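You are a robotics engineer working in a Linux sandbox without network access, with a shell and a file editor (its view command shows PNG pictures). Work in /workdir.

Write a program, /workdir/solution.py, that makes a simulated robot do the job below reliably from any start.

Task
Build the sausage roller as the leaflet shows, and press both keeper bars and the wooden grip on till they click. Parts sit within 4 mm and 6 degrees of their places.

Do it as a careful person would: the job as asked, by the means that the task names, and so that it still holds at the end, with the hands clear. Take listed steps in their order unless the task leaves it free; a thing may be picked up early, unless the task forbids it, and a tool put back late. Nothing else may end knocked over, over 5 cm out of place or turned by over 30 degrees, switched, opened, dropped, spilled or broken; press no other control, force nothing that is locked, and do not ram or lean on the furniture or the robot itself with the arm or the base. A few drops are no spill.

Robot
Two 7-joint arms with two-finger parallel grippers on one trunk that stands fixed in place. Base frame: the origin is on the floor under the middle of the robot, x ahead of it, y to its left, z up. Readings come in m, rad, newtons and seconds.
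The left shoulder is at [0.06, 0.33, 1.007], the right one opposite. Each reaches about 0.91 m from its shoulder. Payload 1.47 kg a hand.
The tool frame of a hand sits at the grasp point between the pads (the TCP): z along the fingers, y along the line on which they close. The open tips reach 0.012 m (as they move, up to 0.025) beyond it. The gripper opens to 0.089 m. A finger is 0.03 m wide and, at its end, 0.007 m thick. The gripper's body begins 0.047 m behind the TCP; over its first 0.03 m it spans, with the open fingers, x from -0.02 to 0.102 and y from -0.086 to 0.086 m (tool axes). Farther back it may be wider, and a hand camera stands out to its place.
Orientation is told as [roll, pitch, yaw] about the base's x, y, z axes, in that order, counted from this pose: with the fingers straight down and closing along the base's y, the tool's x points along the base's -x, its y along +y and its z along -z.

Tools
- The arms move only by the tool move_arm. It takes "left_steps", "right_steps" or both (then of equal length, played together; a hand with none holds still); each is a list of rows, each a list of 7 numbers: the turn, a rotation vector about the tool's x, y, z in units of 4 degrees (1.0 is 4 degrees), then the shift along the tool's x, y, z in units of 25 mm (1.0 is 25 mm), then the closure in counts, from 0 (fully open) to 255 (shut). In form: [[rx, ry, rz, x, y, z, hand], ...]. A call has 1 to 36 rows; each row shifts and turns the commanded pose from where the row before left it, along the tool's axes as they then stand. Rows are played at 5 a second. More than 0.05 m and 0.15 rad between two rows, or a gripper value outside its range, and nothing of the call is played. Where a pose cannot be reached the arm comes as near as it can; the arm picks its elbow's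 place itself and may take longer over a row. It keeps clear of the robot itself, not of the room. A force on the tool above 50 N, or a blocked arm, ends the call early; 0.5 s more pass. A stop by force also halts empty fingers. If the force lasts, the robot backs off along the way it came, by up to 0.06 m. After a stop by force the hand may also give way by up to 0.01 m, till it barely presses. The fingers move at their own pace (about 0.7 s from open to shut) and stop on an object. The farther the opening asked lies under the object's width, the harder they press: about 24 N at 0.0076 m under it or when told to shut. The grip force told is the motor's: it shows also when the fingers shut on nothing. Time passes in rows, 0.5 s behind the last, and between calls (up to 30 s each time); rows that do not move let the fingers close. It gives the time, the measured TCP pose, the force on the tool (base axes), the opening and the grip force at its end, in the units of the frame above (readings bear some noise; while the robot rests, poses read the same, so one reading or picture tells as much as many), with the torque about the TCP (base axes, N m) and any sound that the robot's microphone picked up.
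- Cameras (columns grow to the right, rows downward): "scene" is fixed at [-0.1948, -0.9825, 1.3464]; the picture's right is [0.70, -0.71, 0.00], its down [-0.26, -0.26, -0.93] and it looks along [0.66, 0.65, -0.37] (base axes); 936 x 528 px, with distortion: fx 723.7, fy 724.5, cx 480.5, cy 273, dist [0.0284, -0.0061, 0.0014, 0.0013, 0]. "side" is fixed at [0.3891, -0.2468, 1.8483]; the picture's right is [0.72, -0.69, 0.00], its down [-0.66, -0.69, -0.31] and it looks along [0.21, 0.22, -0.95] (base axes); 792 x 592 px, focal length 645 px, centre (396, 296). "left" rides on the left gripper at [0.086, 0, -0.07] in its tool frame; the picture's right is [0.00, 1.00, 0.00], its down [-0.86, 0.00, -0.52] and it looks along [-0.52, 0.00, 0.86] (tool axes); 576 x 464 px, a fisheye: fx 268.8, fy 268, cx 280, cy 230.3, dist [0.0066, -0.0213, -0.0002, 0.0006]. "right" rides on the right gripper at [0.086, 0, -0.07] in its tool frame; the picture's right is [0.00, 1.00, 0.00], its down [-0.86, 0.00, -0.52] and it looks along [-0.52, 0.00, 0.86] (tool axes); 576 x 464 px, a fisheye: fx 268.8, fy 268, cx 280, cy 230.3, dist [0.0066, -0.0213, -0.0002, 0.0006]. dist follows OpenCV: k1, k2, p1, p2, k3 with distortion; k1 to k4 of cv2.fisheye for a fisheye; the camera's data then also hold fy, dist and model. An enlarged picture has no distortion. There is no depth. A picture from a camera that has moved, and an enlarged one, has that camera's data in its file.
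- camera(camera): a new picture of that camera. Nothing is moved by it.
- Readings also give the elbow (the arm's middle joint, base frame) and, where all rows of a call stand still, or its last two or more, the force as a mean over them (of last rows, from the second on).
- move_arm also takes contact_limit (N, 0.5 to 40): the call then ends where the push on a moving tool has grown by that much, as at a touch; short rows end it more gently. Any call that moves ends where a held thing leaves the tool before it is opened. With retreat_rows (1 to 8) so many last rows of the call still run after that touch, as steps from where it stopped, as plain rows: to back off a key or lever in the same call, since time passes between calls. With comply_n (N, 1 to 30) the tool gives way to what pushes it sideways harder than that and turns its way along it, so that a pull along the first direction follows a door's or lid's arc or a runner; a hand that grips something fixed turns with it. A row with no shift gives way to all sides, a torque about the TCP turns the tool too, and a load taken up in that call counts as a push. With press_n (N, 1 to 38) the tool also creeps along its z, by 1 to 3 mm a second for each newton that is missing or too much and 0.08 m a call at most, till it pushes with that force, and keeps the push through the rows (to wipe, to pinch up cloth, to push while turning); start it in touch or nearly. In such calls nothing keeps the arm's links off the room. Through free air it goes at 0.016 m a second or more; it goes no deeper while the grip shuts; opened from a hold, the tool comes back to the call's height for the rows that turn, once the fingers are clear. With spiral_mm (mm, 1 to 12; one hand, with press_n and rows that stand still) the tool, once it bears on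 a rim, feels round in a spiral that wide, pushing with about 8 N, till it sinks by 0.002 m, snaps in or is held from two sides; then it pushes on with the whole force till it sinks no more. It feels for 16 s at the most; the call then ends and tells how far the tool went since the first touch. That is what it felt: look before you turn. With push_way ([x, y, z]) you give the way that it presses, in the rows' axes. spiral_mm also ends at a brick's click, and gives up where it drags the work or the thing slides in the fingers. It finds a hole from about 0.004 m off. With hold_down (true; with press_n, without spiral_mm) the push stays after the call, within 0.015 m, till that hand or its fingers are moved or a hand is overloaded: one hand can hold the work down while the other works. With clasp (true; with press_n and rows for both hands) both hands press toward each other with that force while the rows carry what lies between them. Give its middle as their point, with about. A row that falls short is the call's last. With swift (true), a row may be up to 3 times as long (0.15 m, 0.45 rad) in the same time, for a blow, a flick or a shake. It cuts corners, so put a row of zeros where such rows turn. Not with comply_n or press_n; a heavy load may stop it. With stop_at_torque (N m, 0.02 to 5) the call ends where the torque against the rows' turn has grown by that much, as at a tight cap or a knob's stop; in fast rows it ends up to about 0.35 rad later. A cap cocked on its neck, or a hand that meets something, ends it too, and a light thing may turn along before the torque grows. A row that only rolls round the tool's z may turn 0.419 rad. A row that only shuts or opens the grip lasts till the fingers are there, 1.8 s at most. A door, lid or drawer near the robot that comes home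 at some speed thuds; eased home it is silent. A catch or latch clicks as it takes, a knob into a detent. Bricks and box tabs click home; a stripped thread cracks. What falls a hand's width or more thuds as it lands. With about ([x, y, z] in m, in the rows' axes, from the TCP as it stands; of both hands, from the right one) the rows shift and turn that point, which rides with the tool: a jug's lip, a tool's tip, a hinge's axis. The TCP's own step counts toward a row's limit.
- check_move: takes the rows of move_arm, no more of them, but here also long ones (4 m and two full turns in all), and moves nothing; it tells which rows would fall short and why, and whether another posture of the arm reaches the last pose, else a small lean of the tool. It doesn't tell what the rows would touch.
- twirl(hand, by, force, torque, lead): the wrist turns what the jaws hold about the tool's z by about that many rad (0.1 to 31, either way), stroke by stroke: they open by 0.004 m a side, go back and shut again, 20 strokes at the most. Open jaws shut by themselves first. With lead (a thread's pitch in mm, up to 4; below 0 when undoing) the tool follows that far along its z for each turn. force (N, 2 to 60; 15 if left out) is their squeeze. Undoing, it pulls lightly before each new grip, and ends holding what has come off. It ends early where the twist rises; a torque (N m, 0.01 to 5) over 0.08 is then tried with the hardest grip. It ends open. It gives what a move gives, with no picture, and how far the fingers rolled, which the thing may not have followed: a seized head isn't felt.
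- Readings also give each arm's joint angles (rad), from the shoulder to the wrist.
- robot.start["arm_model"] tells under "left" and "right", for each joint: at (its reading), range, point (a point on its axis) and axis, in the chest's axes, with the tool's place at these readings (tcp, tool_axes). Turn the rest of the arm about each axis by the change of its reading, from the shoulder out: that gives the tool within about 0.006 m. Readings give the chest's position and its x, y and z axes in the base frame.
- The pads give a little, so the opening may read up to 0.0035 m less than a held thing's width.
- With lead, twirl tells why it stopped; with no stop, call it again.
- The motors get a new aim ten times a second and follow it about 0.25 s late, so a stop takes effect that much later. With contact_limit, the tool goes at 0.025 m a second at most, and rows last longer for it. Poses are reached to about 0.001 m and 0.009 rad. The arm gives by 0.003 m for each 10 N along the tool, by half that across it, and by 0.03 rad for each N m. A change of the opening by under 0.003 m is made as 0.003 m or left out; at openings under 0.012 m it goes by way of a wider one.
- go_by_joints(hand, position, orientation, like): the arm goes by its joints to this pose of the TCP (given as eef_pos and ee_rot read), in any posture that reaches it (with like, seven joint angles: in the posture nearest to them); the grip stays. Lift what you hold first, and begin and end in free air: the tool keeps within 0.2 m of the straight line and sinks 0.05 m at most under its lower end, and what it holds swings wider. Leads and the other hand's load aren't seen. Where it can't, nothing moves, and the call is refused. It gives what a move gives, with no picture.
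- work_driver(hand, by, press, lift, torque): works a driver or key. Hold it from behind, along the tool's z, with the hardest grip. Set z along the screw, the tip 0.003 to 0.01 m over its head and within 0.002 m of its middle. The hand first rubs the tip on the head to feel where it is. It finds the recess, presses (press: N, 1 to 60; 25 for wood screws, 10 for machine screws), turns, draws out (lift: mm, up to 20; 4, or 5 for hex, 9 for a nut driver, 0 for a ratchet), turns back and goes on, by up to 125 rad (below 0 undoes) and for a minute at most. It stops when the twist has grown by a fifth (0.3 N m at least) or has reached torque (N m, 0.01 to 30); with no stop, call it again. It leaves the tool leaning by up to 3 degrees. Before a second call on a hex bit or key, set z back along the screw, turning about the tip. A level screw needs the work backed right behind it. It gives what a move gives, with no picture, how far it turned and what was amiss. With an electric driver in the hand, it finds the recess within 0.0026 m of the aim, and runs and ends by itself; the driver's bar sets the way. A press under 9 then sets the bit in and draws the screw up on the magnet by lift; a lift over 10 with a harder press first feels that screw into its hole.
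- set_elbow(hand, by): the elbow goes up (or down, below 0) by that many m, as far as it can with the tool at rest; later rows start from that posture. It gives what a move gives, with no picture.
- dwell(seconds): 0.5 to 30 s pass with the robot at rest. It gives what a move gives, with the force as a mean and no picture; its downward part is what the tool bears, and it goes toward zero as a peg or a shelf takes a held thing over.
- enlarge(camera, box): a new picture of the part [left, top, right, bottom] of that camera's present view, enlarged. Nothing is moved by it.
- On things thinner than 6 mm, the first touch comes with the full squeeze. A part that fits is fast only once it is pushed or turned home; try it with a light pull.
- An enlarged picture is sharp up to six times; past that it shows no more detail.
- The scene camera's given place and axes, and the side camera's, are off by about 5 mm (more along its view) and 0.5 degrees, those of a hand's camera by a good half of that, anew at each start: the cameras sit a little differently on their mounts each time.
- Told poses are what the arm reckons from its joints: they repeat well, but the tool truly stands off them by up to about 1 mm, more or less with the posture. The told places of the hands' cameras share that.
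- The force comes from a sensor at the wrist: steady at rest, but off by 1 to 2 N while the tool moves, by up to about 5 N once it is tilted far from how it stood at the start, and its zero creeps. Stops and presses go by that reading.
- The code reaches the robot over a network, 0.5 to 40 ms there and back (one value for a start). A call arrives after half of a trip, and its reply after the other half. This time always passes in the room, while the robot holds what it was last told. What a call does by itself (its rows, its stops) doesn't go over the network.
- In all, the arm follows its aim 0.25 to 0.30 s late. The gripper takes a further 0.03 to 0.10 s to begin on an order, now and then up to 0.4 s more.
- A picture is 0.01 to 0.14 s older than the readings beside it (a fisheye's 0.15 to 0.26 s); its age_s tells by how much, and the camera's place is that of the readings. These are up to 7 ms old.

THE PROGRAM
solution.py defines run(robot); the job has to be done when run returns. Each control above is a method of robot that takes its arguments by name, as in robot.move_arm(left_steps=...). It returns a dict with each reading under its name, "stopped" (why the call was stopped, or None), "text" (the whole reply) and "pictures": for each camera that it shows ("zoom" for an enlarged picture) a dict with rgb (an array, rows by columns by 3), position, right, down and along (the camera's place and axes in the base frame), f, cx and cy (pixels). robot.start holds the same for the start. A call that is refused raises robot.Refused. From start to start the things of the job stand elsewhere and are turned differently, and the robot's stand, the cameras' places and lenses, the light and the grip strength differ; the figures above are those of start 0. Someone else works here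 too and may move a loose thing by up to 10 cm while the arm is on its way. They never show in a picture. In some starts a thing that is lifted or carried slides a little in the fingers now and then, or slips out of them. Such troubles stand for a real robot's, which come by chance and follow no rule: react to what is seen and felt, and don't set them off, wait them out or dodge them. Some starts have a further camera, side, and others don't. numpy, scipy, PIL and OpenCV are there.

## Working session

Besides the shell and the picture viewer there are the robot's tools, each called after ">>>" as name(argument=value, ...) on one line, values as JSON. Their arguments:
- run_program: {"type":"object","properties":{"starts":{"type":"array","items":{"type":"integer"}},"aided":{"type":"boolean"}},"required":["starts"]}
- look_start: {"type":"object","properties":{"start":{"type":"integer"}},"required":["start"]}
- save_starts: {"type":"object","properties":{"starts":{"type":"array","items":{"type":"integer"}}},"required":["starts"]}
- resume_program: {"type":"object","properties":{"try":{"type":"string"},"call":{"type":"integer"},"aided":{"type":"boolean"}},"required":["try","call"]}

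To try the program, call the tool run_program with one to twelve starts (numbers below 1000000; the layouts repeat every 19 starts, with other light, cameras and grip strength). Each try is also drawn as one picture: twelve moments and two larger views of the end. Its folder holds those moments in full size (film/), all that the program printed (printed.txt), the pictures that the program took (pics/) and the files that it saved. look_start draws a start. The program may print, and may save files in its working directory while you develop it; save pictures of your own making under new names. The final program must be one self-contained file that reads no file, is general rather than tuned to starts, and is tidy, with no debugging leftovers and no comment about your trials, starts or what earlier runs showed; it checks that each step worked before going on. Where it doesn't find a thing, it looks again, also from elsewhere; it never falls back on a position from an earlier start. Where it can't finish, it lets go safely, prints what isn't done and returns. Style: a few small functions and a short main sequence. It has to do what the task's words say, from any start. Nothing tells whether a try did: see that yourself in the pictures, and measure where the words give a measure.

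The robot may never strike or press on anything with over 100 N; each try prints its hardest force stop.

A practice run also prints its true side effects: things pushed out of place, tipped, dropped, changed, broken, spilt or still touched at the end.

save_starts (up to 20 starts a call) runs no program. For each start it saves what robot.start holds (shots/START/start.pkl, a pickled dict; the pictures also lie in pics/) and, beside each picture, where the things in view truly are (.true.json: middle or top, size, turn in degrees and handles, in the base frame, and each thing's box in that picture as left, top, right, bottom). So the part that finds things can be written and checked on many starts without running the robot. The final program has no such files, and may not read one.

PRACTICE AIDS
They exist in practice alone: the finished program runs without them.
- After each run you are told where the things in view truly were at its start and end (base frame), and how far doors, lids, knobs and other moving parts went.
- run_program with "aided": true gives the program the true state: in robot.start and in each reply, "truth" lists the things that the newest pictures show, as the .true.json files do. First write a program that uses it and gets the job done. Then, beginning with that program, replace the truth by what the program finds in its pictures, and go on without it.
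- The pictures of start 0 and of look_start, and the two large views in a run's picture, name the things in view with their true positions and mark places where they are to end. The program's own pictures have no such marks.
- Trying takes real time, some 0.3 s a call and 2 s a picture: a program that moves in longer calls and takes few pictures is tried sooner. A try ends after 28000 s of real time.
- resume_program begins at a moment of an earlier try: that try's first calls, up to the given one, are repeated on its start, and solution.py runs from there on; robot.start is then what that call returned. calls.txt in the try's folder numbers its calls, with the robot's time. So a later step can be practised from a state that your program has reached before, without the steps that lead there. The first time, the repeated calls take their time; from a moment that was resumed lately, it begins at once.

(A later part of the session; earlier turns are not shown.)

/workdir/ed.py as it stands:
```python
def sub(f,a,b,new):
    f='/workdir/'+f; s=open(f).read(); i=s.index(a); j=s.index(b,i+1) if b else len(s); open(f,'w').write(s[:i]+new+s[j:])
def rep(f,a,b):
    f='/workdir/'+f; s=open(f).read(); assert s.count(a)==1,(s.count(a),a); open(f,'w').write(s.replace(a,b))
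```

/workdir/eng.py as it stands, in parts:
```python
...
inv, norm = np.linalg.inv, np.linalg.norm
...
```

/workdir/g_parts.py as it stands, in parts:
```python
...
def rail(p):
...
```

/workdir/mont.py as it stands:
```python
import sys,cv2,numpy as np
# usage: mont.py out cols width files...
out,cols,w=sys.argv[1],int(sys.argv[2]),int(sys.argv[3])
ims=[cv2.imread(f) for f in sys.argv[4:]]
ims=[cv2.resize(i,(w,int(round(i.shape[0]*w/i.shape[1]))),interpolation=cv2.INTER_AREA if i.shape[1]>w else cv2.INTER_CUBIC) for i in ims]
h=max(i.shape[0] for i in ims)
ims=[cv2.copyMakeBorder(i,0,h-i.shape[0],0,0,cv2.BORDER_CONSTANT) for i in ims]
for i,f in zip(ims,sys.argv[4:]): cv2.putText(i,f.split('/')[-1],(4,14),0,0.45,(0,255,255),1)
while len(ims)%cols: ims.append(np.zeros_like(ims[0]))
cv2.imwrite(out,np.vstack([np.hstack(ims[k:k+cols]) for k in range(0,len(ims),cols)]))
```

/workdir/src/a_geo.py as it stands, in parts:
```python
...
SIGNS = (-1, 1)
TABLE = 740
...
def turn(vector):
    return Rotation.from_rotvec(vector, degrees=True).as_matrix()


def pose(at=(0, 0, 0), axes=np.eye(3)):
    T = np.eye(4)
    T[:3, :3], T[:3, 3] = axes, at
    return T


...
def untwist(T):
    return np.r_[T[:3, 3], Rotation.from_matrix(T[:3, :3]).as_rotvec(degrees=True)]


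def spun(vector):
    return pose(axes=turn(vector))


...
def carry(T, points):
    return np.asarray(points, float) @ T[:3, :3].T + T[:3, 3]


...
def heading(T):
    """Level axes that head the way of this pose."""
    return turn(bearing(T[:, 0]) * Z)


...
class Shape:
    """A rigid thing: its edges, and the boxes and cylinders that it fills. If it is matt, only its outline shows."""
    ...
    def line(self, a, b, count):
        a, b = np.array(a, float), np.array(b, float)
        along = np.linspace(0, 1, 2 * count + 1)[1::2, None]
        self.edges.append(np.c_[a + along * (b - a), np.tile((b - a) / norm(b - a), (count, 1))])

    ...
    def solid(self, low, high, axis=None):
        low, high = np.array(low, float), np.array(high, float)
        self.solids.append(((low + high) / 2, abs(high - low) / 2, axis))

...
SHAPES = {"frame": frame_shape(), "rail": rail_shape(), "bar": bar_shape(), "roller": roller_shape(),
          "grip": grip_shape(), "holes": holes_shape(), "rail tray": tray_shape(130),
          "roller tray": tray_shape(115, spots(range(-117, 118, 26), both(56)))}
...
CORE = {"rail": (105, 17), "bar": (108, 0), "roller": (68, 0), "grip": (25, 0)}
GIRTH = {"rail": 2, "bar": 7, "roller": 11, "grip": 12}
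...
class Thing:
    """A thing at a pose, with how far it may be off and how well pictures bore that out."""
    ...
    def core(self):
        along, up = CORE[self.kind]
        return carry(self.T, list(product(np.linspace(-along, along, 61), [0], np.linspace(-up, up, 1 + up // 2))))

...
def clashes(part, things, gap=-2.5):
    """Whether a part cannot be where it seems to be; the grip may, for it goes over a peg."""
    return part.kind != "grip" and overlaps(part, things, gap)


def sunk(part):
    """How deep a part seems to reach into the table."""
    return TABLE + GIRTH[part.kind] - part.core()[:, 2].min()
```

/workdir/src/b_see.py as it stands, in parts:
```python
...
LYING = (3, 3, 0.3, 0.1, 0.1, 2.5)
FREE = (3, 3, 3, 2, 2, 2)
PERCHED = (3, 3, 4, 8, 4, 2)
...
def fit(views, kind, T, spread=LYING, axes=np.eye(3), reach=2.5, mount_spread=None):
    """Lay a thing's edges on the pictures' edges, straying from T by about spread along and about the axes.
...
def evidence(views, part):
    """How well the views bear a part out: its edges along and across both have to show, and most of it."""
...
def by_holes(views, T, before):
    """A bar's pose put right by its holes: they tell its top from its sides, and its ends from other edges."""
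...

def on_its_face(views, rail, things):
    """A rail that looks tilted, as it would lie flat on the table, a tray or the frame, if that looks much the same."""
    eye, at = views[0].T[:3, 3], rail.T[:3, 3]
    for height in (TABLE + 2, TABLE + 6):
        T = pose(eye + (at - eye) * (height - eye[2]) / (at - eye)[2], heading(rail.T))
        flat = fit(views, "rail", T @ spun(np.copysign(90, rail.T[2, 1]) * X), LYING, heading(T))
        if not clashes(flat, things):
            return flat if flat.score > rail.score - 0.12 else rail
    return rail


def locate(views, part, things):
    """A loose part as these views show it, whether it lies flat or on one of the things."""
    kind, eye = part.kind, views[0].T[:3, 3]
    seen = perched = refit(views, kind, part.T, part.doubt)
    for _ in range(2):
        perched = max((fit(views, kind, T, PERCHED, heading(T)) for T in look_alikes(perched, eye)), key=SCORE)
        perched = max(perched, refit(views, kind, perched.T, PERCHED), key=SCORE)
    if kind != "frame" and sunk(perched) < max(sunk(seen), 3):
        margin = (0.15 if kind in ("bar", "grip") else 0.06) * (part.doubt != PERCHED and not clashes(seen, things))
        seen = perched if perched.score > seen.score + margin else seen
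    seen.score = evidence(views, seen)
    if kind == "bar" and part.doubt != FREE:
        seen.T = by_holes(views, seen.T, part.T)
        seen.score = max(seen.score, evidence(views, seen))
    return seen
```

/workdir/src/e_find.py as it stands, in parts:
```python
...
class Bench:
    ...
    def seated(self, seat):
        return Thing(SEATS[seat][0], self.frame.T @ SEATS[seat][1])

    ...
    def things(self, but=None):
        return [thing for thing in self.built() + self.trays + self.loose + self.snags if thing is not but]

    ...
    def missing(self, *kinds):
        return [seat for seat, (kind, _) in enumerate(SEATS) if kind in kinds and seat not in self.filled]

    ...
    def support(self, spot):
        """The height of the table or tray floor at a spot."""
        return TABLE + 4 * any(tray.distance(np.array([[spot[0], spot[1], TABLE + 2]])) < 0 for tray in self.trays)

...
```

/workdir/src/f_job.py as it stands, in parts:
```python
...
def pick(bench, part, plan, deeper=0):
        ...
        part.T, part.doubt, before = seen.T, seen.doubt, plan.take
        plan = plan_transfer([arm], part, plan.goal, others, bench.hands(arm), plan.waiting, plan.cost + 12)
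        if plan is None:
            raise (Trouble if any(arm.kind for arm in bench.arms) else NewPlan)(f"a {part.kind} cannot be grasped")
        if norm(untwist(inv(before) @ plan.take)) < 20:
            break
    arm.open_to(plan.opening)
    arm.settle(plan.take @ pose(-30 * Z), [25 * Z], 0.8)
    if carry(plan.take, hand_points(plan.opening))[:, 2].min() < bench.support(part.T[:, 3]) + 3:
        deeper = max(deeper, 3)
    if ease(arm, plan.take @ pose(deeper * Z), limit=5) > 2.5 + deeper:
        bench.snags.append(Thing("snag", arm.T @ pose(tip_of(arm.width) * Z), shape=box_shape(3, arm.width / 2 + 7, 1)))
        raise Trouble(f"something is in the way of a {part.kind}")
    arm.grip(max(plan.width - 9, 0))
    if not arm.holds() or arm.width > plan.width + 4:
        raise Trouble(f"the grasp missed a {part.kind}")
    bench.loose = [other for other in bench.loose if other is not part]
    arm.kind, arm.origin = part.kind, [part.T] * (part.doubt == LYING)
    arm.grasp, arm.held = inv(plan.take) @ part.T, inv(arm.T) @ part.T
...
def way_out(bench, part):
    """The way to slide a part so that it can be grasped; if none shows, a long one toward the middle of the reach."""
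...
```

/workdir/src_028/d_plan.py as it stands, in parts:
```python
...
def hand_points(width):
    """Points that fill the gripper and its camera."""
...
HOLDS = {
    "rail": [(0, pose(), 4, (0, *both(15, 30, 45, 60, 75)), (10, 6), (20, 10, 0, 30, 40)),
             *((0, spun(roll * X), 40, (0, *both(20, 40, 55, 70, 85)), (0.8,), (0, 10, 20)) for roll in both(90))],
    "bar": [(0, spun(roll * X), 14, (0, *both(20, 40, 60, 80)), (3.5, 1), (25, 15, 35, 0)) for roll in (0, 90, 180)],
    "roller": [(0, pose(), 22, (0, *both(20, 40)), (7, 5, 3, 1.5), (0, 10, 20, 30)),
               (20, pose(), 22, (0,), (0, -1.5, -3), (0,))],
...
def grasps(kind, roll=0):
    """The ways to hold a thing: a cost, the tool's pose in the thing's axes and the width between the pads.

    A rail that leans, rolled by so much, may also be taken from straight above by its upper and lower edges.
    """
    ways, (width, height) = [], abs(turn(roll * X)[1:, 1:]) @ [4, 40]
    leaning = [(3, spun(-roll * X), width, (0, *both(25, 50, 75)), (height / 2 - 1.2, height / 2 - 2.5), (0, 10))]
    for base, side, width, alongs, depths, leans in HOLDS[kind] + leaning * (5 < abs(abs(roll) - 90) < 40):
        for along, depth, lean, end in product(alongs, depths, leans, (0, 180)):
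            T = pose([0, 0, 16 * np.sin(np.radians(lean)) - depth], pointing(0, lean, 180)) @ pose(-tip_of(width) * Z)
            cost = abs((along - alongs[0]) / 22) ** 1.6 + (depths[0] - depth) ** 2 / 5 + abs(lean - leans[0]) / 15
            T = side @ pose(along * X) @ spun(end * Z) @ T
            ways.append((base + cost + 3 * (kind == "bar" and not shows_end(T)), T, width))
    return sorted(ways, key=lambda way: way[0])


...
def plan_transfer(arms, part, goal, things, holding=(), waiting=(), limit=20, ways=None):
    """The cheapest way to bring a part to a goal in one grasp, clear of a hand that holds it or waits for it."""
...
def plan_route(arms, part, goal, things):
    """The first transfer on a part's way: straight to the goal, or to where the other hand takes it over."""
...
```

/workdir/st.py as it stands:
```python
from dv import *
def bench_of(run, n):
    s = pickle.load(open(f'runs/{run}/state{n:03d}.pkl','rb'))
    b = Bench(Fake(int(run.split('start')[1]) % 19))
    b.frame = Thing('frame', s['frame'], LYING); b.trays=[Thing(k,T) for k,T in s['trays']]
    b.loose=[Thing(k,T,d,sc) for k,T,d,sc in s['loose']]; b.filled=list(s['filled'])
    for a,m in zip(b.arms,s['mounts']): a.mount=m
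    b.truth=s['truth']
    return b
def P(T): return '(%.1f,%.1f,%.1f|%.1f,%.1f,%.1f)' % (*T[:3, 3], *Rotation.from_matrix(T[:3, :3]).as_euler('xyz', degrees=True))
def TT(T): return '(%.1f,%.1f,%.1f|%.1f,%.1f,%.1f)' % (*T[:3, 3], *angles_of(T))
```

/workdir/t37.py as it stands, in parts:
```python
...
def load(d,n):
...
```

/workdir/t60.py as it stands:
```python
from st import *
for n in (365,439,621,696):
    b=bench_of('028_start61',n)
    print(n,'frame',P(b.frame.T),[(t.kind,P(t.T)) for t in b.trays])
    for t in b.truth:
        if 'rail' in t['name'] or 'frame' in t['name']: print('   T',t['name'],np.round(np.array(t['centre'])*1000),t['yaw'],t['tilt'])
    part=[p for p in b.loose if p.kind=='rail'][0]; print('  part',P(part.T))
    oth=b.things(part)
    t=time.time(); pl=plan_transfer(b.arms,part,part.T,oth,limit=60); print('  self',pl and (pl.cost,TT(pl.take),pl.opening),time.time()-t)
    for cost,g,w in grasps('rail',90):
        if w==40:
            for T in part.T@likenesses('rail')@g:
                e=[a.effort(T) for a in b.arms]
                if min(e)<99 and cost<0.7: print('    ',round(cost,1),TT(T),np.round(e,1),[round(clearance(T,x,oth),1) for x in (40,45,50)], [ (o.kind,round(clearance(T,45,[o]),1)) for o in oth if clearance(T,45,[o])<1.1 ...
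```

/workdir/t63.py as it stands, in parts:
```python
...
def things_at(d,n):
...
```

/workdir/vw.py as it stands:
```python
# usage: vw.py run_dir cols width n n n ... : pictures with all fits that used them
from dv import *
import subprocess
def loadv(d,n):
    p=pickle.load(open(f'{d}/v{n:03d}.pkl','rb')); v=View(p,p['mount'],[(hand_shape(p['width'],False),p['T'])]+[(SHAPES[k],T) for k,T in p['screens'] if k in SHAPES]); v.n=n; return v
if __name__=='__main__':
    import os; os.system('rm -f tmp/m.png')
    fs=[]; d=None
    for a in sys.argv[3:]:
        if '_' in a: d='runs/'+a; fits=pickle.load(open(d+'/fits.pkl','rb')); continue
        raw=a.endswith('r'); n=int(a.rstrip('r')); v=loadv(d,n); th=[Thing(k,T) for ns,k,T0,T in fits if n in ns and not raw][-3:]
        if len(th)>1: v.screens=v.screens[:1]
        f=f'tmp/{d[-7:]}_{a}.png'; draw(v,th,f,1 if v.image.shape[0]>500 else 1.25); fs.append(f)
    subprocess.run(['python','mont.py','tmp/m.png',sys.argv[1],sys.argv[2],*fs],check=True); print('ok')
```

```bash
cd /workdir; export OMP_NUM_THREADS=1; cat > t64.py <<'EOF'
from t63 import *
import dv
def rail_shape2(top=20,bot=-20,L=109.5,nb=8,nw=3.5,mouth=6.5,th=2,seam=0,full=False,nbot=12):
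    s = Shape()
    s.solid([-L, -th, bot], [L, th, nb])
    ends = [-L, *(40 * notch + k * mouth for notch in range(-2, 3) for k in SIGNS), L]
    for a, b in zip(ends[::2], ends[1::2]):
        s.solid([a, -th, nb], [b, th, top])
        if full: s.solid([max(a-mouth+nw,-L), -th, nb], [min(b+mouth-nw,L), th, 17])
        for k, x in zip(SIGNS, (a, b)):
            s.line([a, th * k, top], [b, th * k, top], 6)
            s.line([x, -1.5, top], [x, 1.5, top], 4)
            if seam: s.line([a, th * k, nb], [b, th * k, nb], seam)
    for notch, k in product(range(-80, 81, 40), SIGNS):
        s.line([notch - nw, th * k, nb], [notch + nw, th * k, nb], 2)
        s.line([notch + nw * k, -1.5, 17], [notch + nw * k, 1.5, 17], 2)
        for j in SIGNS:
            s.line([notch + nw * k, th * j, nb], [notch + nw * k, th * j, 17], 2)
    for k in SIGNS:
        s.line([-L, th * k, bot], [L, th * k, bot], nbot)
        for j in SIGNS:
            s.line([L * j, th * k, bot], [L * j, th * k, top], 6)
    return s
flat=[o for o in R if o['truth'] and o['truth']['tilt']==90]
flat=[o for o in flat if len(o['ns'])==3]+[o for o in flat if len(o['ns'])==1][::4]
up=[o for o in R if o['truth'] and o['truth']['tilt']==0 and o['d']>'runs/027'][::5]
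for o in flat+up: o['vs']=[loadv(o['d'],n) for n in o['ns']]
def ev(**k):
    SHAPES['rail']=rail_shape2(**k); out=[]
    for grp in (flat,up):
        r=[]
        for o in grp:
            T=o['T']; z=o['truth']['centre'][2]*1000
            T=pose([*T[:2,3],z],heading(T)@turn(90*round(T[2,1])*X))
            f=fit(o['vs'],'rail',T,LYING,heading(T)); p=fit(o['vs'],'rail',f.T,PERCHED,heading(T))
            r.append((len(o['ns']),evidence(o['vs'],f),p.score-f.score,p.T[2,3]-z,abs(untwist(inv(f.T)@p.T)[3])))
        r=np.array(r); out+=[r[r[:,0]==1,1:].mean(0),r[r[:,0]==3,1:].mean(0)]
    print(k,*out)
if __name__=='__main__':
    print(len(flat),len(up))
    ev(); ev(full=True); ev(bot=-19.4,full=True); ev(bot=-19,full=True); ev(top=19.6,full=True); ev(L=109,full=True); ev(th=1.7,full=True); ev(seam=3,full=True); ev(nb=7.5,full=True); ev(nb=8.5,full=True); ev(nw=3.8,full=True); ev(nw=3.2,full=True)
EOF
time python t64.py
```

```text
18 14
{} [0.69 0.04 0.15 5.78] [ 0.61  0.07 -1.44  4.49] [ 0.85  0.03 -0.94  0.86] [0.79 0.03 0.33 1.77]
{'full': True} [ 0.69  0.05 -0.12  5.57] [ 0.64  0.07 -1.22  4.69] [ 0.86  0.03 -0.95  0.85] [ 0.8  -0.01  1.61  1.41]
{'bot': -19.4, 'full': True} [ 0.7   0.05 -0.3   4.85] [ 0.65  0.05 -0.42  2.2 ] [ 0.86  0.02 -0.93  0.82] [ 0.8  -0.01  1.41  1.49]
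{'bot': -19, 'full': True} [ 0.69  0.06 -0.27  5.19] [0.65 0.06 0.34 3.27] [ 0.86  0.01 -0.37  0.8 ] [ 0.79 -0.    1.36  1.81]
{'top': 19.6, 'full': True} [0.69 0.07 0.17 6.18] [ 0.65  0.06 -0.74  3.1 ] [0.86 0.   0.38 0.87] [ 0.78 -0.01 -0.47  2.67]
{'L': 109, 'full': True} [0.69 0.05 0.53 5.66] [ 0.64  0.05 -0.71  2.4 ] [ 0.88  0.02 -0.53  0.85] [0.8  0.02 0.01 1.93]
{'th': 1.7, 'full': True} [0.7  0.04 0.15 5.21] [ 0.64  0.06 -0.97  4.42] [ 0.84  0.03 -0.88  1.13] [0.75 0.03 0.34 1.07]
{'seam': 3, 'full': True} [ 0.69  0.05 -0.14  5.91] [ 0.63  0.05 -1.3   3.08] [ 0.82  0.04 -0.91  3.  ] [0.77 0.02 0.34 1.8 ]
{'nb': 7.5, 'full': True} [ 0.68  0.03 -0.31  4.04] [ 0.62  0.05 -0.74  6.13] [ 0.86  0.03 -0.86  2.66] [ 0.8   0.02 -0.28  1.6 ]
{'nb': 8.5, 'full': True} [0.68 0.07 0.29 6.16] [ 0.64  0.06 -1.08  4.77] [ 0.86  0.03 -0.94  0.88] [ 0.8  -0.04  0.42  1.49]
{'nw': 3.8, 'full': True} [0.71 0.05 0.04 5.62] [ 0.65  0.07 -1.29  2.72] [ 0.84  0.03 -0.86  0.86] [ 0.77  0.01 -0.7   0.61]
{'nw': 3.2, 'full': True} [ 0.65  0.05 -0.53  5.61] [ 0.62  0.06 -1.39  4.2 ] [ 0.84  0.02 -0.1   0.86] [ 0.79 -0.    0.8   1.7 ]
real	1m51.873s
user	1m51.077s
sys	0m0.315s
```

```bash
cd /workdir; export OMP_NUM_THREADS=1; cat > p.py <<'EOF'
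from ed import *
sub('src/b_see.py','def on_its_face','def locate','''def on_its_face(views, rail, things):
    """A rail that seems a little tilted may lie flat all the same: on the table, or else on a tray or the frame."""
    eye, at = views[0].T[:3, 3], rail.T[:3, 3]
    for height in (TABLE + 2, TABLE + 6):
        T = pose(eye + (at - eye) * (height - eye[2]) / (at - eye)[2], heading(rail.T))
        flat = fit(views, "rail", T @ spun(np.copysign(90, rail.T[2, 1]) * X), LYING, heading(T))
        if not clashes(flat, things):
            return flat if flat.score > rail.score - 0.15 else rail
    return rail


''')
sub('src/b_see.py','    seen.score = evidence(views, seen)\n    if kind == "bar"',None,'''    score = evidence(views, seen)
    if kind == "bar" and part.doubt != FREE:
        seen.T = by_holes(views, seen.T, part.T)
    elif kind == "rail" and seen.doubt == PERCHED and abs(seen.T[2, 1]) > 0.94:
        seen = on_its_face(views, seen, things)
    seen.score = max(score, evidence(views, seen))
    return seen


''')
rep('src/d_plan.py','(0.8,), (0, 10, 20))','(0, -1.5), (0, 10, 20))')
rep('src/d_plan.py','(height / 2 - 1.2, height / 2 - 2.5)','(height / 2 - 2, height / 2 - 3.5)')
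rep('src/f_job.py','''    if carry(plan.take, hand_points(plan.opening))[:, 2].min() < bench.support(part.T[:, 3]) + 3:
        deeper = max(deeper, 3)
''','''    if part.kind == "rail" and plan.width > 4:
        deeper = max(deeper, 4)
''')
EOF
tail -c 200 src/b_see.py | od -c | tail -3; python p.py; python - <<'EOF'
from dv import *
for k in HOLDS:
  if k!='frame':
    for h in HOLDS[k]: print(k,h[2],h[4])
EOF
python t60.py | grep -E "self|part"
```

```text
0000260   e   e   n   )   )  \n                   r   e   t   u   r   n
0000300       s   e   e   n  \n  \n  \n
0000310
rail 4 (10, 6)
rail 40 (0, -1.5)
rail 40 (0, -1.5)
bar 14 (3.5, 1)
bar 14 (3.5, 1)
bar 14 (3.5, 1)
roller 22 (7, 5, 3, 1.5)
roller 22 (0, -1.5, -3)
grip 24 (9, 6, 3)
grip 28.5 (-9,)
grip 66 (7,)
  part (667.7,104.6,742.1|100.4,-0.5,-3.4)
  self None 1.3061516284942627
  part (641.2,122.4,741.6|90.1,-0.1,-2.4)
  self (np.float64(4.778174564047236), '(633.1,122.7,770.7|-0.1,20.1,177.5)', 50) 1.928983449935913
  part (644.6,121.9,741.5|90.1,-0.1,-1.5)
  self (np.float64(4.556330603857024), '(636.5,122.0,770.7|-0.1,20.1,178.5)', 50) 1.7996759414672852
  part (620.3,129.0,741.6|90.1,-0.1,-6.5)
  self (np.float64(9.061913159380756), '(666.8,123.6,770.9|-0.1,20.1,173.4)', 50) 1.3968861103057861
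```

```bash
cd /workdir; export OMP_NUM_THREADS=1; cat > t65.py <<'EOF'
from t63 import *
for o in R:
    t=o['truth']
    if t and t['tilt']>5 and t['centre'][2]<.8 and o['ns'][0] in (312,316,378,386,261,98,106,150,174,208,324,384,408,481,532):
        b=things_at(o['d'],o['ns'][0]); vs=[loadv(o['d'],n) for n in o['ns']]
        flat=abs(o['T0'][2,1])>0.99999 or abs(abs(o['T0'][2,1])-np.sin(np.radians(50)))<1e-3
        r=locate(vs,Thing('rail',o['T0'],LYING if flat else PERCHED),b.things())
        goal=b.seated(b.missing('rail')[0]).T
        t0=time.time(); pl=plan_route(b.arms,r,goal,b.things()); t1=time.time()-t0
        s=plan_transfer(b.arms,r,r.T,b.things())
        w=None if s else way_out(b,r)
        print(o['d'][5:],o['ns'][0],np.round(np.array(t['centre'])*1000),t['tilt'],P(r.T),'%.2f'%r.score,'P'*(r.doubt==PERCHED),'route',pl and round(pl.cost,1),'%.0fs'%t1,'self',s and round(s.cost,1),w,'%.0fs'%(time.time()-t0))
EOF
python t65.py
```

```text
021_start10 312 [704.   5. 746.] 90 (705.0,5.4,745.9|90.0,0.0,-95.4) 0.74  route 9.2 67s self 1.9 None 67s
021_start10 316 [704.   5. 746.] 90 (704.9,6.4,745.7|90.0,0.0,-95.1) 0.70  route 9.1 65s self 1.9 None 65s
021_start10 378 [721.   7. 746.] 90 (720.9,8.4,746.1|90.0,0.0,-93.1) 0.70  route 10.5 35s self 3.9 None 35s
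021_start10 386 [721.   7. 746.] 90 (721.3,9.3,745.9|90.0,-0.0,-92.7) 0.66  route 10.5 29s self 4.5 None 30s
021_start32 261 [647. 144. 742.] 90 (646.4,144.7,742.3|89.8,-0.2,-6.2) 0.65  route 9.7 62s self 4.0 None 63s
028_start61 98 [664.  79. 746.] 82 (661.8,80.6,746.0|90.0,-0.0,-6.3) 0.75  route 5.7 1s self 0.7 None 1s
028_start61 106 [664.  79. 746.] 82 (661.8,80.6,746.0|90.0,-0.0,-6.3) 0.73  route 5.7 1s self 0.7 None 1s
028_start61 150 [669. 103. 742.] 90 (667.2,104.0,741.8|90.0,0.0,-3.3) 0.73  route 8.1 23s self 1.9 None 23s
028_start61 174 [669. 362. 756.] 121 (667.0,361.6,755.0|122.4,-0.2,-0.6) 0.71 P route None 1s self 7.5 None 1s
028_start61 208 [669. 362. 756.] 121 (666.8,361.9,755.2|122.2,0.2,-0.5) 0.73 P route None 2s self 6.1 None 2s
028_start61 324 [606. 474. 750.] 86 (604.4,472.8,741.8|90.1,-0.1,44.0) 0.53  route 5.9 2s self 1.2 None 2s
028_start61 384 [641. 135. 742.] 90 (639.4,134.5,741.7|89.9,0.1,-2.8) 0.61  route None 1s self None [ -0.87 -17.98   0.  ] 26s
028_start61 408 [641. 135. 742.] 90 (639.2,135.1,741.9|90.0,0.0,-2.4) 0.73  route None 1s self None [ -0.75 -17.98   0.  ] 32s
028_start61 481 [643.  97. 742.] 90 (641.3,97.5,741.9|90.0,0.0,-5.0) 0.76  route None 1s self None [ 1.05 11.95  0.  ] 17s
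028_start61 532 [647. 121. 742.] 90 (644.6,121.5,741.9|90.0,0.0,-1.5) 0.69  route 6.7 6s self 3.5 None 7s
```

```bash
cd /workdir; export OMP_NUM_THREADS=1; for s in 62 65 71; do echo == $s; python sm.py 028_start$s; done; cat dev_drop.py
```

```text
== 62
  #37 LOOSE 0 10
   PICK rail(700,387,763|0,0,3) #43 T(701,389,764|y4 t0)
   PRESS_HOME bar(701,-106,791|0,0,173) #283
   PRESS_HOME bar(719,55,791|0,0,173) #320
   HAND_OVER #331
#365 a grip did not stay in its seat
  #380 LOOSE 9 1
   PICK grip(774,147,752|0,-3,169) #382 T(775,149,753|y82 t87)
   HAND_OVER #388
   PICK grip(641,149,853|15,-42,-90) #393 T(641,151,853|y-147 t46)
   PRESS_HOME grip(724,103,777|157,-90,-73) #419
== 65
  #40 LOOSE 0 10 roller(776,-310,755|0,0,91)0.58
   PICK rail(679,402,763|0,0,0) #46 T(680,403,764|y0 t0)
   PRESS_HOME bar(651,-123,791|0,0,178) #298
   PRESS_HOME bar(655,40,791|0,0,178) #337
   HAND_OVER #348
#351 a grip cannot be handed over
   SET_DOWN #355
  #370 LOOSE 9 1
   PICK grip(514,182,753|0,-2,-89) #372 T(515,184,753|y178 t86)
   HAND_OVER #378
   PICK grip(640,184,850|-5,-46,-89) #383 T(641,184,850|y148 t45)
   PRESS_HOME grip(656,87,777|-133,-89,-137) #408
== 71
  #41 LOOSE 0 10
   PICK rail(692,397,763|0,0,179) #47 T(691,398,764|y0 t0)
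   PRESS_HOME bar(709,-47,791|0,0,-177) #284
   PRESS_HOME bar(703,116,791|0,0,-177) #323
   HAND_OVER #334
#412 a grip does not go into its seat
   SET_DOWN #414
  #429 LOOSE 9 1
   PICK grip(717,-402,773|-105,-89,155) #431 T(716,-401,773|y171 t0)
   PRESS_HOME grip(701,165,776|-49,-89,142) #453


# ---- injected drops
DROP = {"rail": 0.5, "roller": 0.3, "bar": 0.5, "grip": 0.3}
_rng = [None]; _drops = {}
_carry_to = carry_to
def carry_to(bench, arm, target):
    if _rng[0] is None: _rng[0] = np.random.default_rng(int(abs(arm.robot.start['pictures']['left']['rgb'].sum())) + 1)
    rng = _rng[0]
    if rng.random() > DROP[arm.kind] or _drops.get(arm.kind, 0) >= 2: return _carry_to(bench, arm, target)
    _drops[arm.kind] = _drops.get(arm.kind, 0) + 1
    travel, play = arm.travel, arm.play
    def play2(poses, rest=0, **o):
        arm.play = play
        k = int(len(poses) * rng.uniform(0.1, 1) ** 0.8); k = max(min(k, len(poses) - 2, 32), 1)
        ps = [arm.aim, *poses[:k + 3]]
        steps = [untwist(inv(a) @ b) for a, b in zip(ps, ps[1:])]
        rows = [[*(s[3:] / 4).tolist(), *(s[:3] / 25).tolist(), arm.closure if i < k else max(0, (89.9 - arm.width - 7) / 0.352)] for i, s in enumerate(steps)]
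        arm.note(arm.robot.move_arm(**{arm.side + '_steps': rows})); arm.aim = arm.T
        play([], rest=2)
        raise Trouble('INJECTED DROP of a ' + arm.kind)
    def travel2(*a, **k):
        arm.travel = travel; arm.play = play2
        return travel(*a, **k)
    arm.travel = travel2
    _carry_to(bench, arm, target)
```

```bash
cd /workdir; export OMP_NUM_THREADS=1; cat > p.py <<'EOF'
from ed import *
rep('src/a_geo.py','return TABLE + GIRTH[part.kind] - part.core()[:, 2].min()','return TABLE + GIRTH[part.kind] + CORE[part.kind][0] * abs(part.T[2, 0]) - part.T[2, 3]')
EOF
grep -n "def sunk" -A3 src/a_geo.py; python p.py; grep -n "def sunk" -A3 src/a_geo.py; awk '/HAND_OVER #331/,/TROUBLE/' runs/028_start62/log.txt | cut -c1-210 | sed 's/ q[-0-9,]*//' | tail -62
```

```text
326:def sunk(part):
327-    """How deep a part seems to reach into the table."""
328-    return TABLE + GIRTH[part.kind] - part.core()[:, 2].min()
329-
326:def sunk(part):
327-    """How deep a part seems to reach into the table."""
328-    return TABLE + GIRTH[part.kind] + CORE[part.kind][0] * abs(part.T[2, 0]) - part.T[2, 3]
329-
    fit [354, 355] grip (732.6,106.4,792.7|63.9,-86.8,-164.4) moved [ 1.83  1.08  1.29  1.27 -2.6   0.59] 0.48
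    evidence 0.51
    fit [354, 355] grip (729.0,105.3,812.8|44.9,-84.6,-146.2) moved [ 2.89  0.21 -1.48 -2.2  -0.53  3.49] 0.43
    fit [354, 355] grip (728.5,105.2,813.9|37.1,-85.3,-139.0) moved [ 1.08 -0.37 -0.08 -0.65 -0.16  0.97] 0.47
    evidence 0.50
    fit [354, 355] grip (719.9,99.4,800.9|-144.4,-81.4,43.9) moved [ 1.29 -1.24 -1.43 -0.81  5.97 -4.36] 0.52
    fit [354, 355] grip (720.5,100.0,806.1|-139.3,-79.7,38.1) moved [ 5.27  0.06  0.05 -0.68 -0.78  1.83] 0.59
    evidence 0.64
    fit [354, 355] grip (719.4,99.0,799.0|-145.7,-81.4,45.4) moved [ 4.31 -1.34 -1.51 -0.64  5.79 -4.53] 0.52
    fit [354, 355] grip (720.2,99.7,804.5|-139.4,-79.9,38.2) moved [ 5.61  0.2   0.14 -0.86 -0.43  1.81] 0.55
    evidence 0.62
    fit [354, 355] grip (721.1,100.5,806.5|-139.3,-81.0,38.0) moved [ 2.16 -1.19 -1.47 -1.44  6.24 -3.38] 0.58
    fit [354, 355] grip (721.0,100.4,806.8|-139.1,-80.7,37.8) moved [ 0.26 -0.08 -0.08 -0.03 -0.26  0.27] 0.58
    evidence 0.66
    fit [354, 355] grip (720.5,99.5,793.9|-129.2,-87.9,27.3) moved [ 4.7   0.49  0.26 -2.07 11.71 -7.6 ] 0.38
    fit [354, 355] grip (721.6,100.7,798.5|-163.3,-87.3,63.0) moved [ 4.7   0.7   1.3   1.44 -1.27 -0.9 ] 0.46
    evidence 0.50
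    fit [354, 355] grip (723.3,102.0,807.8|-133.9,-71.9,31.1) moved [-0.9   0.51  0.1  -2.54  0.82  4.23] 0.43
    fit [354, 355] grip (720.2,99.7,811.1|-129.3,-67.5,23.9) moved [ 1.95 -3.13 -3.52 -2.23 -1.02  4.95] 0.42
    evidence 0.44
    fit [354, 355] grip (731.3,107.1,801.4|71.5,-85.4,-171.0) moved [ 0.73 -2.13 -2.87 -0.25 -8.4   8.76] 0.40
    fit [354, 355] grip (731.5,107.1,802.5|73.7,-85.7,-173.2) moved [ 1.06  0.3   0.01  0.02 -0.24  0.21] 0.40
    evidence 0.42
    fit [354, 355] grip (732.3,107.1,791.0|55.2,-87.8,-155.8) moved [-4.47 -3.45 -4.52 -1.61 -8.76 11.2 ] 0.47
    fit [354, 355] grip (732.4,106.8,790.0|56.3,-87.3,-156.8) moved [-1.05  0.13 -0.31  0.17  0.27 -0.46] 0.49
    evidence 0.53
    fit [354, 355] grip (731.7,107.5,806.4|56.6,-87.1,-157.1) moved [ 0.34 -0.65 -1.57 -1.43 -8.38 10.55] 0.48
    fit [354, 355] grip (733.4,108.4,807.7|49.9,-83.4,-150.2) moved [ 1.23  1.53  1.23  0.15  2.65 -2.6 ] 0.39
    evidence 0.40
    fit [354, 355] grip (730.7,105.3,792.0|22.9,-86.9,-124.6) moved [ 2.09 -4.53 -6.28 -2.86 -7.31 11.64] 0.44
    fit [354, 355] grip (730.0,104.8,792.5|-7.3,-86.9,-95.7) moved [ 0.52 -0.49 -0.59 -1.38  0.28  1.52] 0.44
    evidence 0.48
    fit [354, 355] grip (729.1,105.4,812.8|46.3,-84.6,-147.1) moved [ 2.47 -1.3  -2.91 -1.78 -6.32  9.02] 0.40
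    fit [354, 355] grip (729.1,104.9,813.4|50.5,-83.5,-150.7) moved [ 0.64  0.1  -0.43  0.53  0.44 -1.07] 0.44
    evidence 0.44
    fit [354, 355] frame (710.2,-26.4,740.1|0.0,-0.0,83.8) moved [-0.23  0.    0.12  0.02 -0.03  0.06] 0.66
    astray 9.4 1.1
  #356 t574 r n4 (712.2,95.4,845.9|2.5,39.0,-143.0) w27.2 F[ 0.2 -0.4  0. ] conta8   
  #357 t575 r n3 (712.2,95.3,845.8|2.5,39.5,-143.0) w27.2 F[ 0.2 -0.4  0.1] conta8   
  #358 t576 r n3 (711.2,96.1,845.8|2.5,39.5,-143.0) w27.2 F[ 0.5 -0.5  0.2] conta8   
    fit [359, 360] grip (724.0,103.3,805.9|74.1,-89.4,-175.1) moved [-0.59  0.03 -0.24 -1.38  1.37  0.99] 0.58
    fit [359, 360] grip (723.9,103.2,806.0|95.6,-89.6,163.4) moved [ 0.06 -0.07 -0.07 -0.02 -0.19  0.19] 0.58
    evidence 0.66
    fit [359, 360] grip (723.9,103.2,805.2|91.6,-89.6,167.4) moved [ 3.68 -0.1  -0.39 -1.37  1.2   1.13] 0.62
    fit [359, 360] grip (723.8,103.1,805.9|162.8,-89.7,96.2) moved [ 0.71 -0.07 -0.05 -0.02 -0.31  0.3 ] 0.58
    evidence 0.68
    fit [359, 360] frame (710.2,-26.4,740.0|0.0,-0.0,83.9) moved [ 0.02  0.05 -0.05  0.   -0.02  0.13] 0.71
    astray 0.5 -0.1
  #361 t579 r n13 (711.0,96.1,817.2|2.4,39.5,-143.0) w26.8 F[ 0.8 -0.3  0.6] conta6   
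    short 0.0
IS_SEATED grip #361
    fit [362, 363] grip (724.1,103.1,777.7|-162.4,-89.6,61.3) moved [ 0.72  0.1   0.3  -0.   -0.36  0.1 ] 0.52
    fit [362, 363] frame (710.1,-26.6,739.9|0.0,-0.0,83.8) moved [-0.26  0.04 -0.07  0.01 -0.02 -0.14] 0.71
    astray 0.8 0.7
LET_GO 36.5 #363
  #364 t581 r n2 (711.3,95.8,817.3|2.5,39.3,-143.0) w35.5 F[ 0.5 -0.8  0.4]    
  #365 t583 r n8 (686.9,80.2,851.7|2.5,39.3,-143.0) w35.5 F[ 0.5 -1.   0.3]    
IS_SEATED grip #365
    fit [366, 367] grip (719.6,102.2,776.2|74.5,-85.1,-175.7) moved [-0.73 -4.41 -1.24 -0.    1.29 -4.73] 0.18
    fit [366, 367] frame (710.5,-26.2,739.7|0.0,0.0,83.7) moved [ 0.5  -0.33 -0.34  0.01  0.01 -0.14] 0.71
    astray 8.1 -0.3
TROUBLE a grip did not stay in its seat
```

```bash
cd /workdir; export OMP_NUM_THREADS=1; awk '/HAND_OVER #331/,/fit .354/' runs/028_start62/log.txt | cut -c1-190 | sed 's/ q[-0-9,]*//' | head -50; python vw.py 4 450 028_start62 355r 360 363 367r; python - <<'EOF'
import pickle
for n in (332,336,340,343,355,360,363,367,371,378):
    try: print(n,[(t['centre'],t['yaw'],t['tilt']) for t in pickle.load(open(f'runs/028_start62/v{n}.pkl','rb'))['truth'] if 'grip' in t['name']])
    except Exception as e: pass
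EOF
```

```text
HAND_OVER #331
  #332 t522 l n4 (603.0,212.5,802.3|-5.1,12.2,-60.5) w25.6 F[ 0.4  0.  -0.1] conta8   
  #333 t525 l n14 (644.5,222.5,857.9|-8.6,-30.1,-92.7) w25.6 F[0.5 0.1 0. ]    
  #334 t526 l n4 (644.4,222.6,857.7|-8.1,-30.4,-92.9) w25.6 F[ 0.3  0.  -0.1] conta8   
    fit [335, 336] grip (641.0,198.8,848.9|-5.5,-47.3,-89.0) moved [ 0.13  0.53 -0.91  0.06 -2.2   0.46] 0.73
    fit [335, 336] grip (641.4,200.0,849.6|-4.8,-43.9,-90.0) moved [-0.36  0.23  1.4  -0.02  3.38 -0.44] 0.77
    evidence 0.79
PICK grip(641.4,200.0,849.6|-4.8,-43.9,-90.0) #336
  #337 t531 r n18 (621.1,133.2,895.5|-49.0,38.8,-170.4) w43.5 F[ 0.2 -1.   0.1]    
    locate [338, 339] grip (637.2,196.5,854.1|-13.9,-42.4,-77.8) from (641.4,200.0,849.6|-4.8,-43.9,-90.0) 0.78 
  #340 t537 r n4 (632.9,139.5,891.6|-51.6,35.9,-162.2) w43.5 F[ 0.3 -0.7  0.3] conta8   
  #341 t541 r n14 (636.5,165.2,876.5|-51.6,36.0,-162.7) w43.5 F[ 0.2 -0.9 -0.2] conta5   
    short 0.3
  #342 t542 r n2 (636.8,164.9,876.5|-51.6,36.0,-162.7) w27.2 F[ 0.5 -0.9 -0.1]    
LET_GO 37.6 #342
  #343 t544 l n2 (644.2,222.4,857.6|-8.2,-30.4,-93.0) w37.2 F[0.5 0.2 0. ]    
  #344 t546 l n8 (651.5,244.5,895.9|-8.2,-30.4,-93.0) w37.2 F[0.4 0.  0.3]    
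  #345 t546 l n1 (651.4,244.5,895.8|-8.2,-30.4,-93.0) w37.2 F[0.5 0.  0.3]    
  #346 t552 l n24 (571.4,349.5,980.4|-0.4,25.1,-179.9) w88.7 F[ 0.5 -0.6  0. ]    
  #347 t554 r n4 (636.2,164.5,901.9|-51.6,36.0,-162.7) w27.2 F[ 0.3 -0.8 -0.2] conta8   
  #348 t557 r n13 (717.7,100.2,900.1|0.3,20.2,-145.9) w27.2 F[ 0.2 -0.3  0. ]    
  #349 t560 r n8 (717.8,99.2,852.6|0.2,20.2,-145.9) w27.2 F[ 0.5 -0.4  0.5] conta8   
ALIGN grip #349
    fit [350, 351] grip (722.2,101.8,810.1|-125.2,-80.2,22.0) moved [-4.68 -2.18 -2.37 -2.16 -5.46  8.38] 0.57
    fit [350, 351] grip (722.0,101.7,809.3|-124.5,-80.3,21.3) moved [-0.81 -0.14 -0.08 -0.1   0.17 -0.01] 0.59
    evidence 0.63
    fit [350, 351] grip (723.3,101.2,807.2|-139.0,-85.1,38.2) moved [-2.62 -1.04 -2.75  0.14 -3.69  3.5 ] 0.49
    fit [350, 351] grip (724.0,101.2,808.4|-145.5,-84.4,45.5) moved [ 1.26  0.59 -0.04  0.79 -0.96 -0.11] 0.52
    evidence 0.54
    fit [350, 351] grip (723.4,103.0,823.5|-146.9,-85.9,46.6) moved [ 3.68 -1.18 -1.07  0.69 -3.44  2.51] 0.40
    fit [350, 351] grip (722.2,101.7,821.0|-140.8,-84.8,40.2) moved [-2.63 -0.82 -1.27 -0.34 -0.54  1.04] 0.45
    evidence 0.46
    fit [350, 351] grip (722.4,100.9,804.5|-144.5,-86.0,44.0) moved [-0.25 -1.81 -3.28  0.48 -3.24  2.59] 0.52
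    fit [350, 351] grip (722.5,100.7,804.5|-150.2,-85.8,50.3) moved [ 0.01  0.1  -0.16  0.49 -0.39 -0.28] 0.53
    evidence 0.55
    fit [350, 351] grip (723.5,103.5,822.7|-159.8,-84.6,61.1) moved [-2.06 -1.15 -0.51  2.26 -5.1   2.04] 0.45
    fit [350, 351] grip (723.9,103.5,822.4|-167.2,-84.9,69.0) moved [-0.34  0.35  0.04  0.45  0.1  -0.79] 0.47
    evidence 0.49
    fit [350, 351] grip (722.1,101.8,809.8|-125.2,-80.3,21.8) moved [-4.77  0.56  0.4  -2.26  0.36  2.8 ] 0.57
    fit [350, 351] grip (722.0,101.7,809.3|-124.6,-80.3,21.1) moved [-0.47 -0.1  -0.05 -0.11  0.13  0.04] 0.58
    evidence 0.59
    fit [350, 351] grip (721.9,101.7,809.2|-125.1,-80.4,21.7) moved [-0.39  0.45  0.32 -2.24  0.45  2.69] 0.58
    fit [350, 351] grip (722.0,101.7,809.4|-124.6,-80.3,21.1) moved [ 0.23  0.01  0.04 -0.14  0.02  0.16] 0.56
    evidence 0.61
    fit [350, 351] grip (724.4,103.1,817.4|-127.0,-77.1,23.3) moved [-1.89  1.8   1.31 -2.52 -1.72  5.26] 0.43
    fit [350, 351] grip (724.7,103.3,816.2|-123.7,-79.0,19.8) moved [-1.06  0.51  0.43 -0.2   1.7  -1.15] 0.49
    evidence 0.52
    fit [350, 351] grip (721.8,101.6,808.7|-125.1,-80.5,21.8) moved [ 4.08  0.36  0.25 -2.2   0.51  2.58] 0.58
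    fit [350, 351] grip (722.0,101.7,809.2|-124.6,-80.3,21.1) moved [ 0.61  0.05  0.11 -0.16 -0.02  0.22] 0.55
    evidence 0.60
ok
336 [([0.641, 0.202, 0.849], 30.0, 45)]
355 [([0.732, 0.104, 0.806], 36.0, 18)]
360 [([0.735, 0.108, 0.807], 36.0, 26)]
363 [([0.736, 0.109, 0.78], 37.0, 31)]
367 [([0.775, 0.149, 0.753], 82.0, 87)]
```

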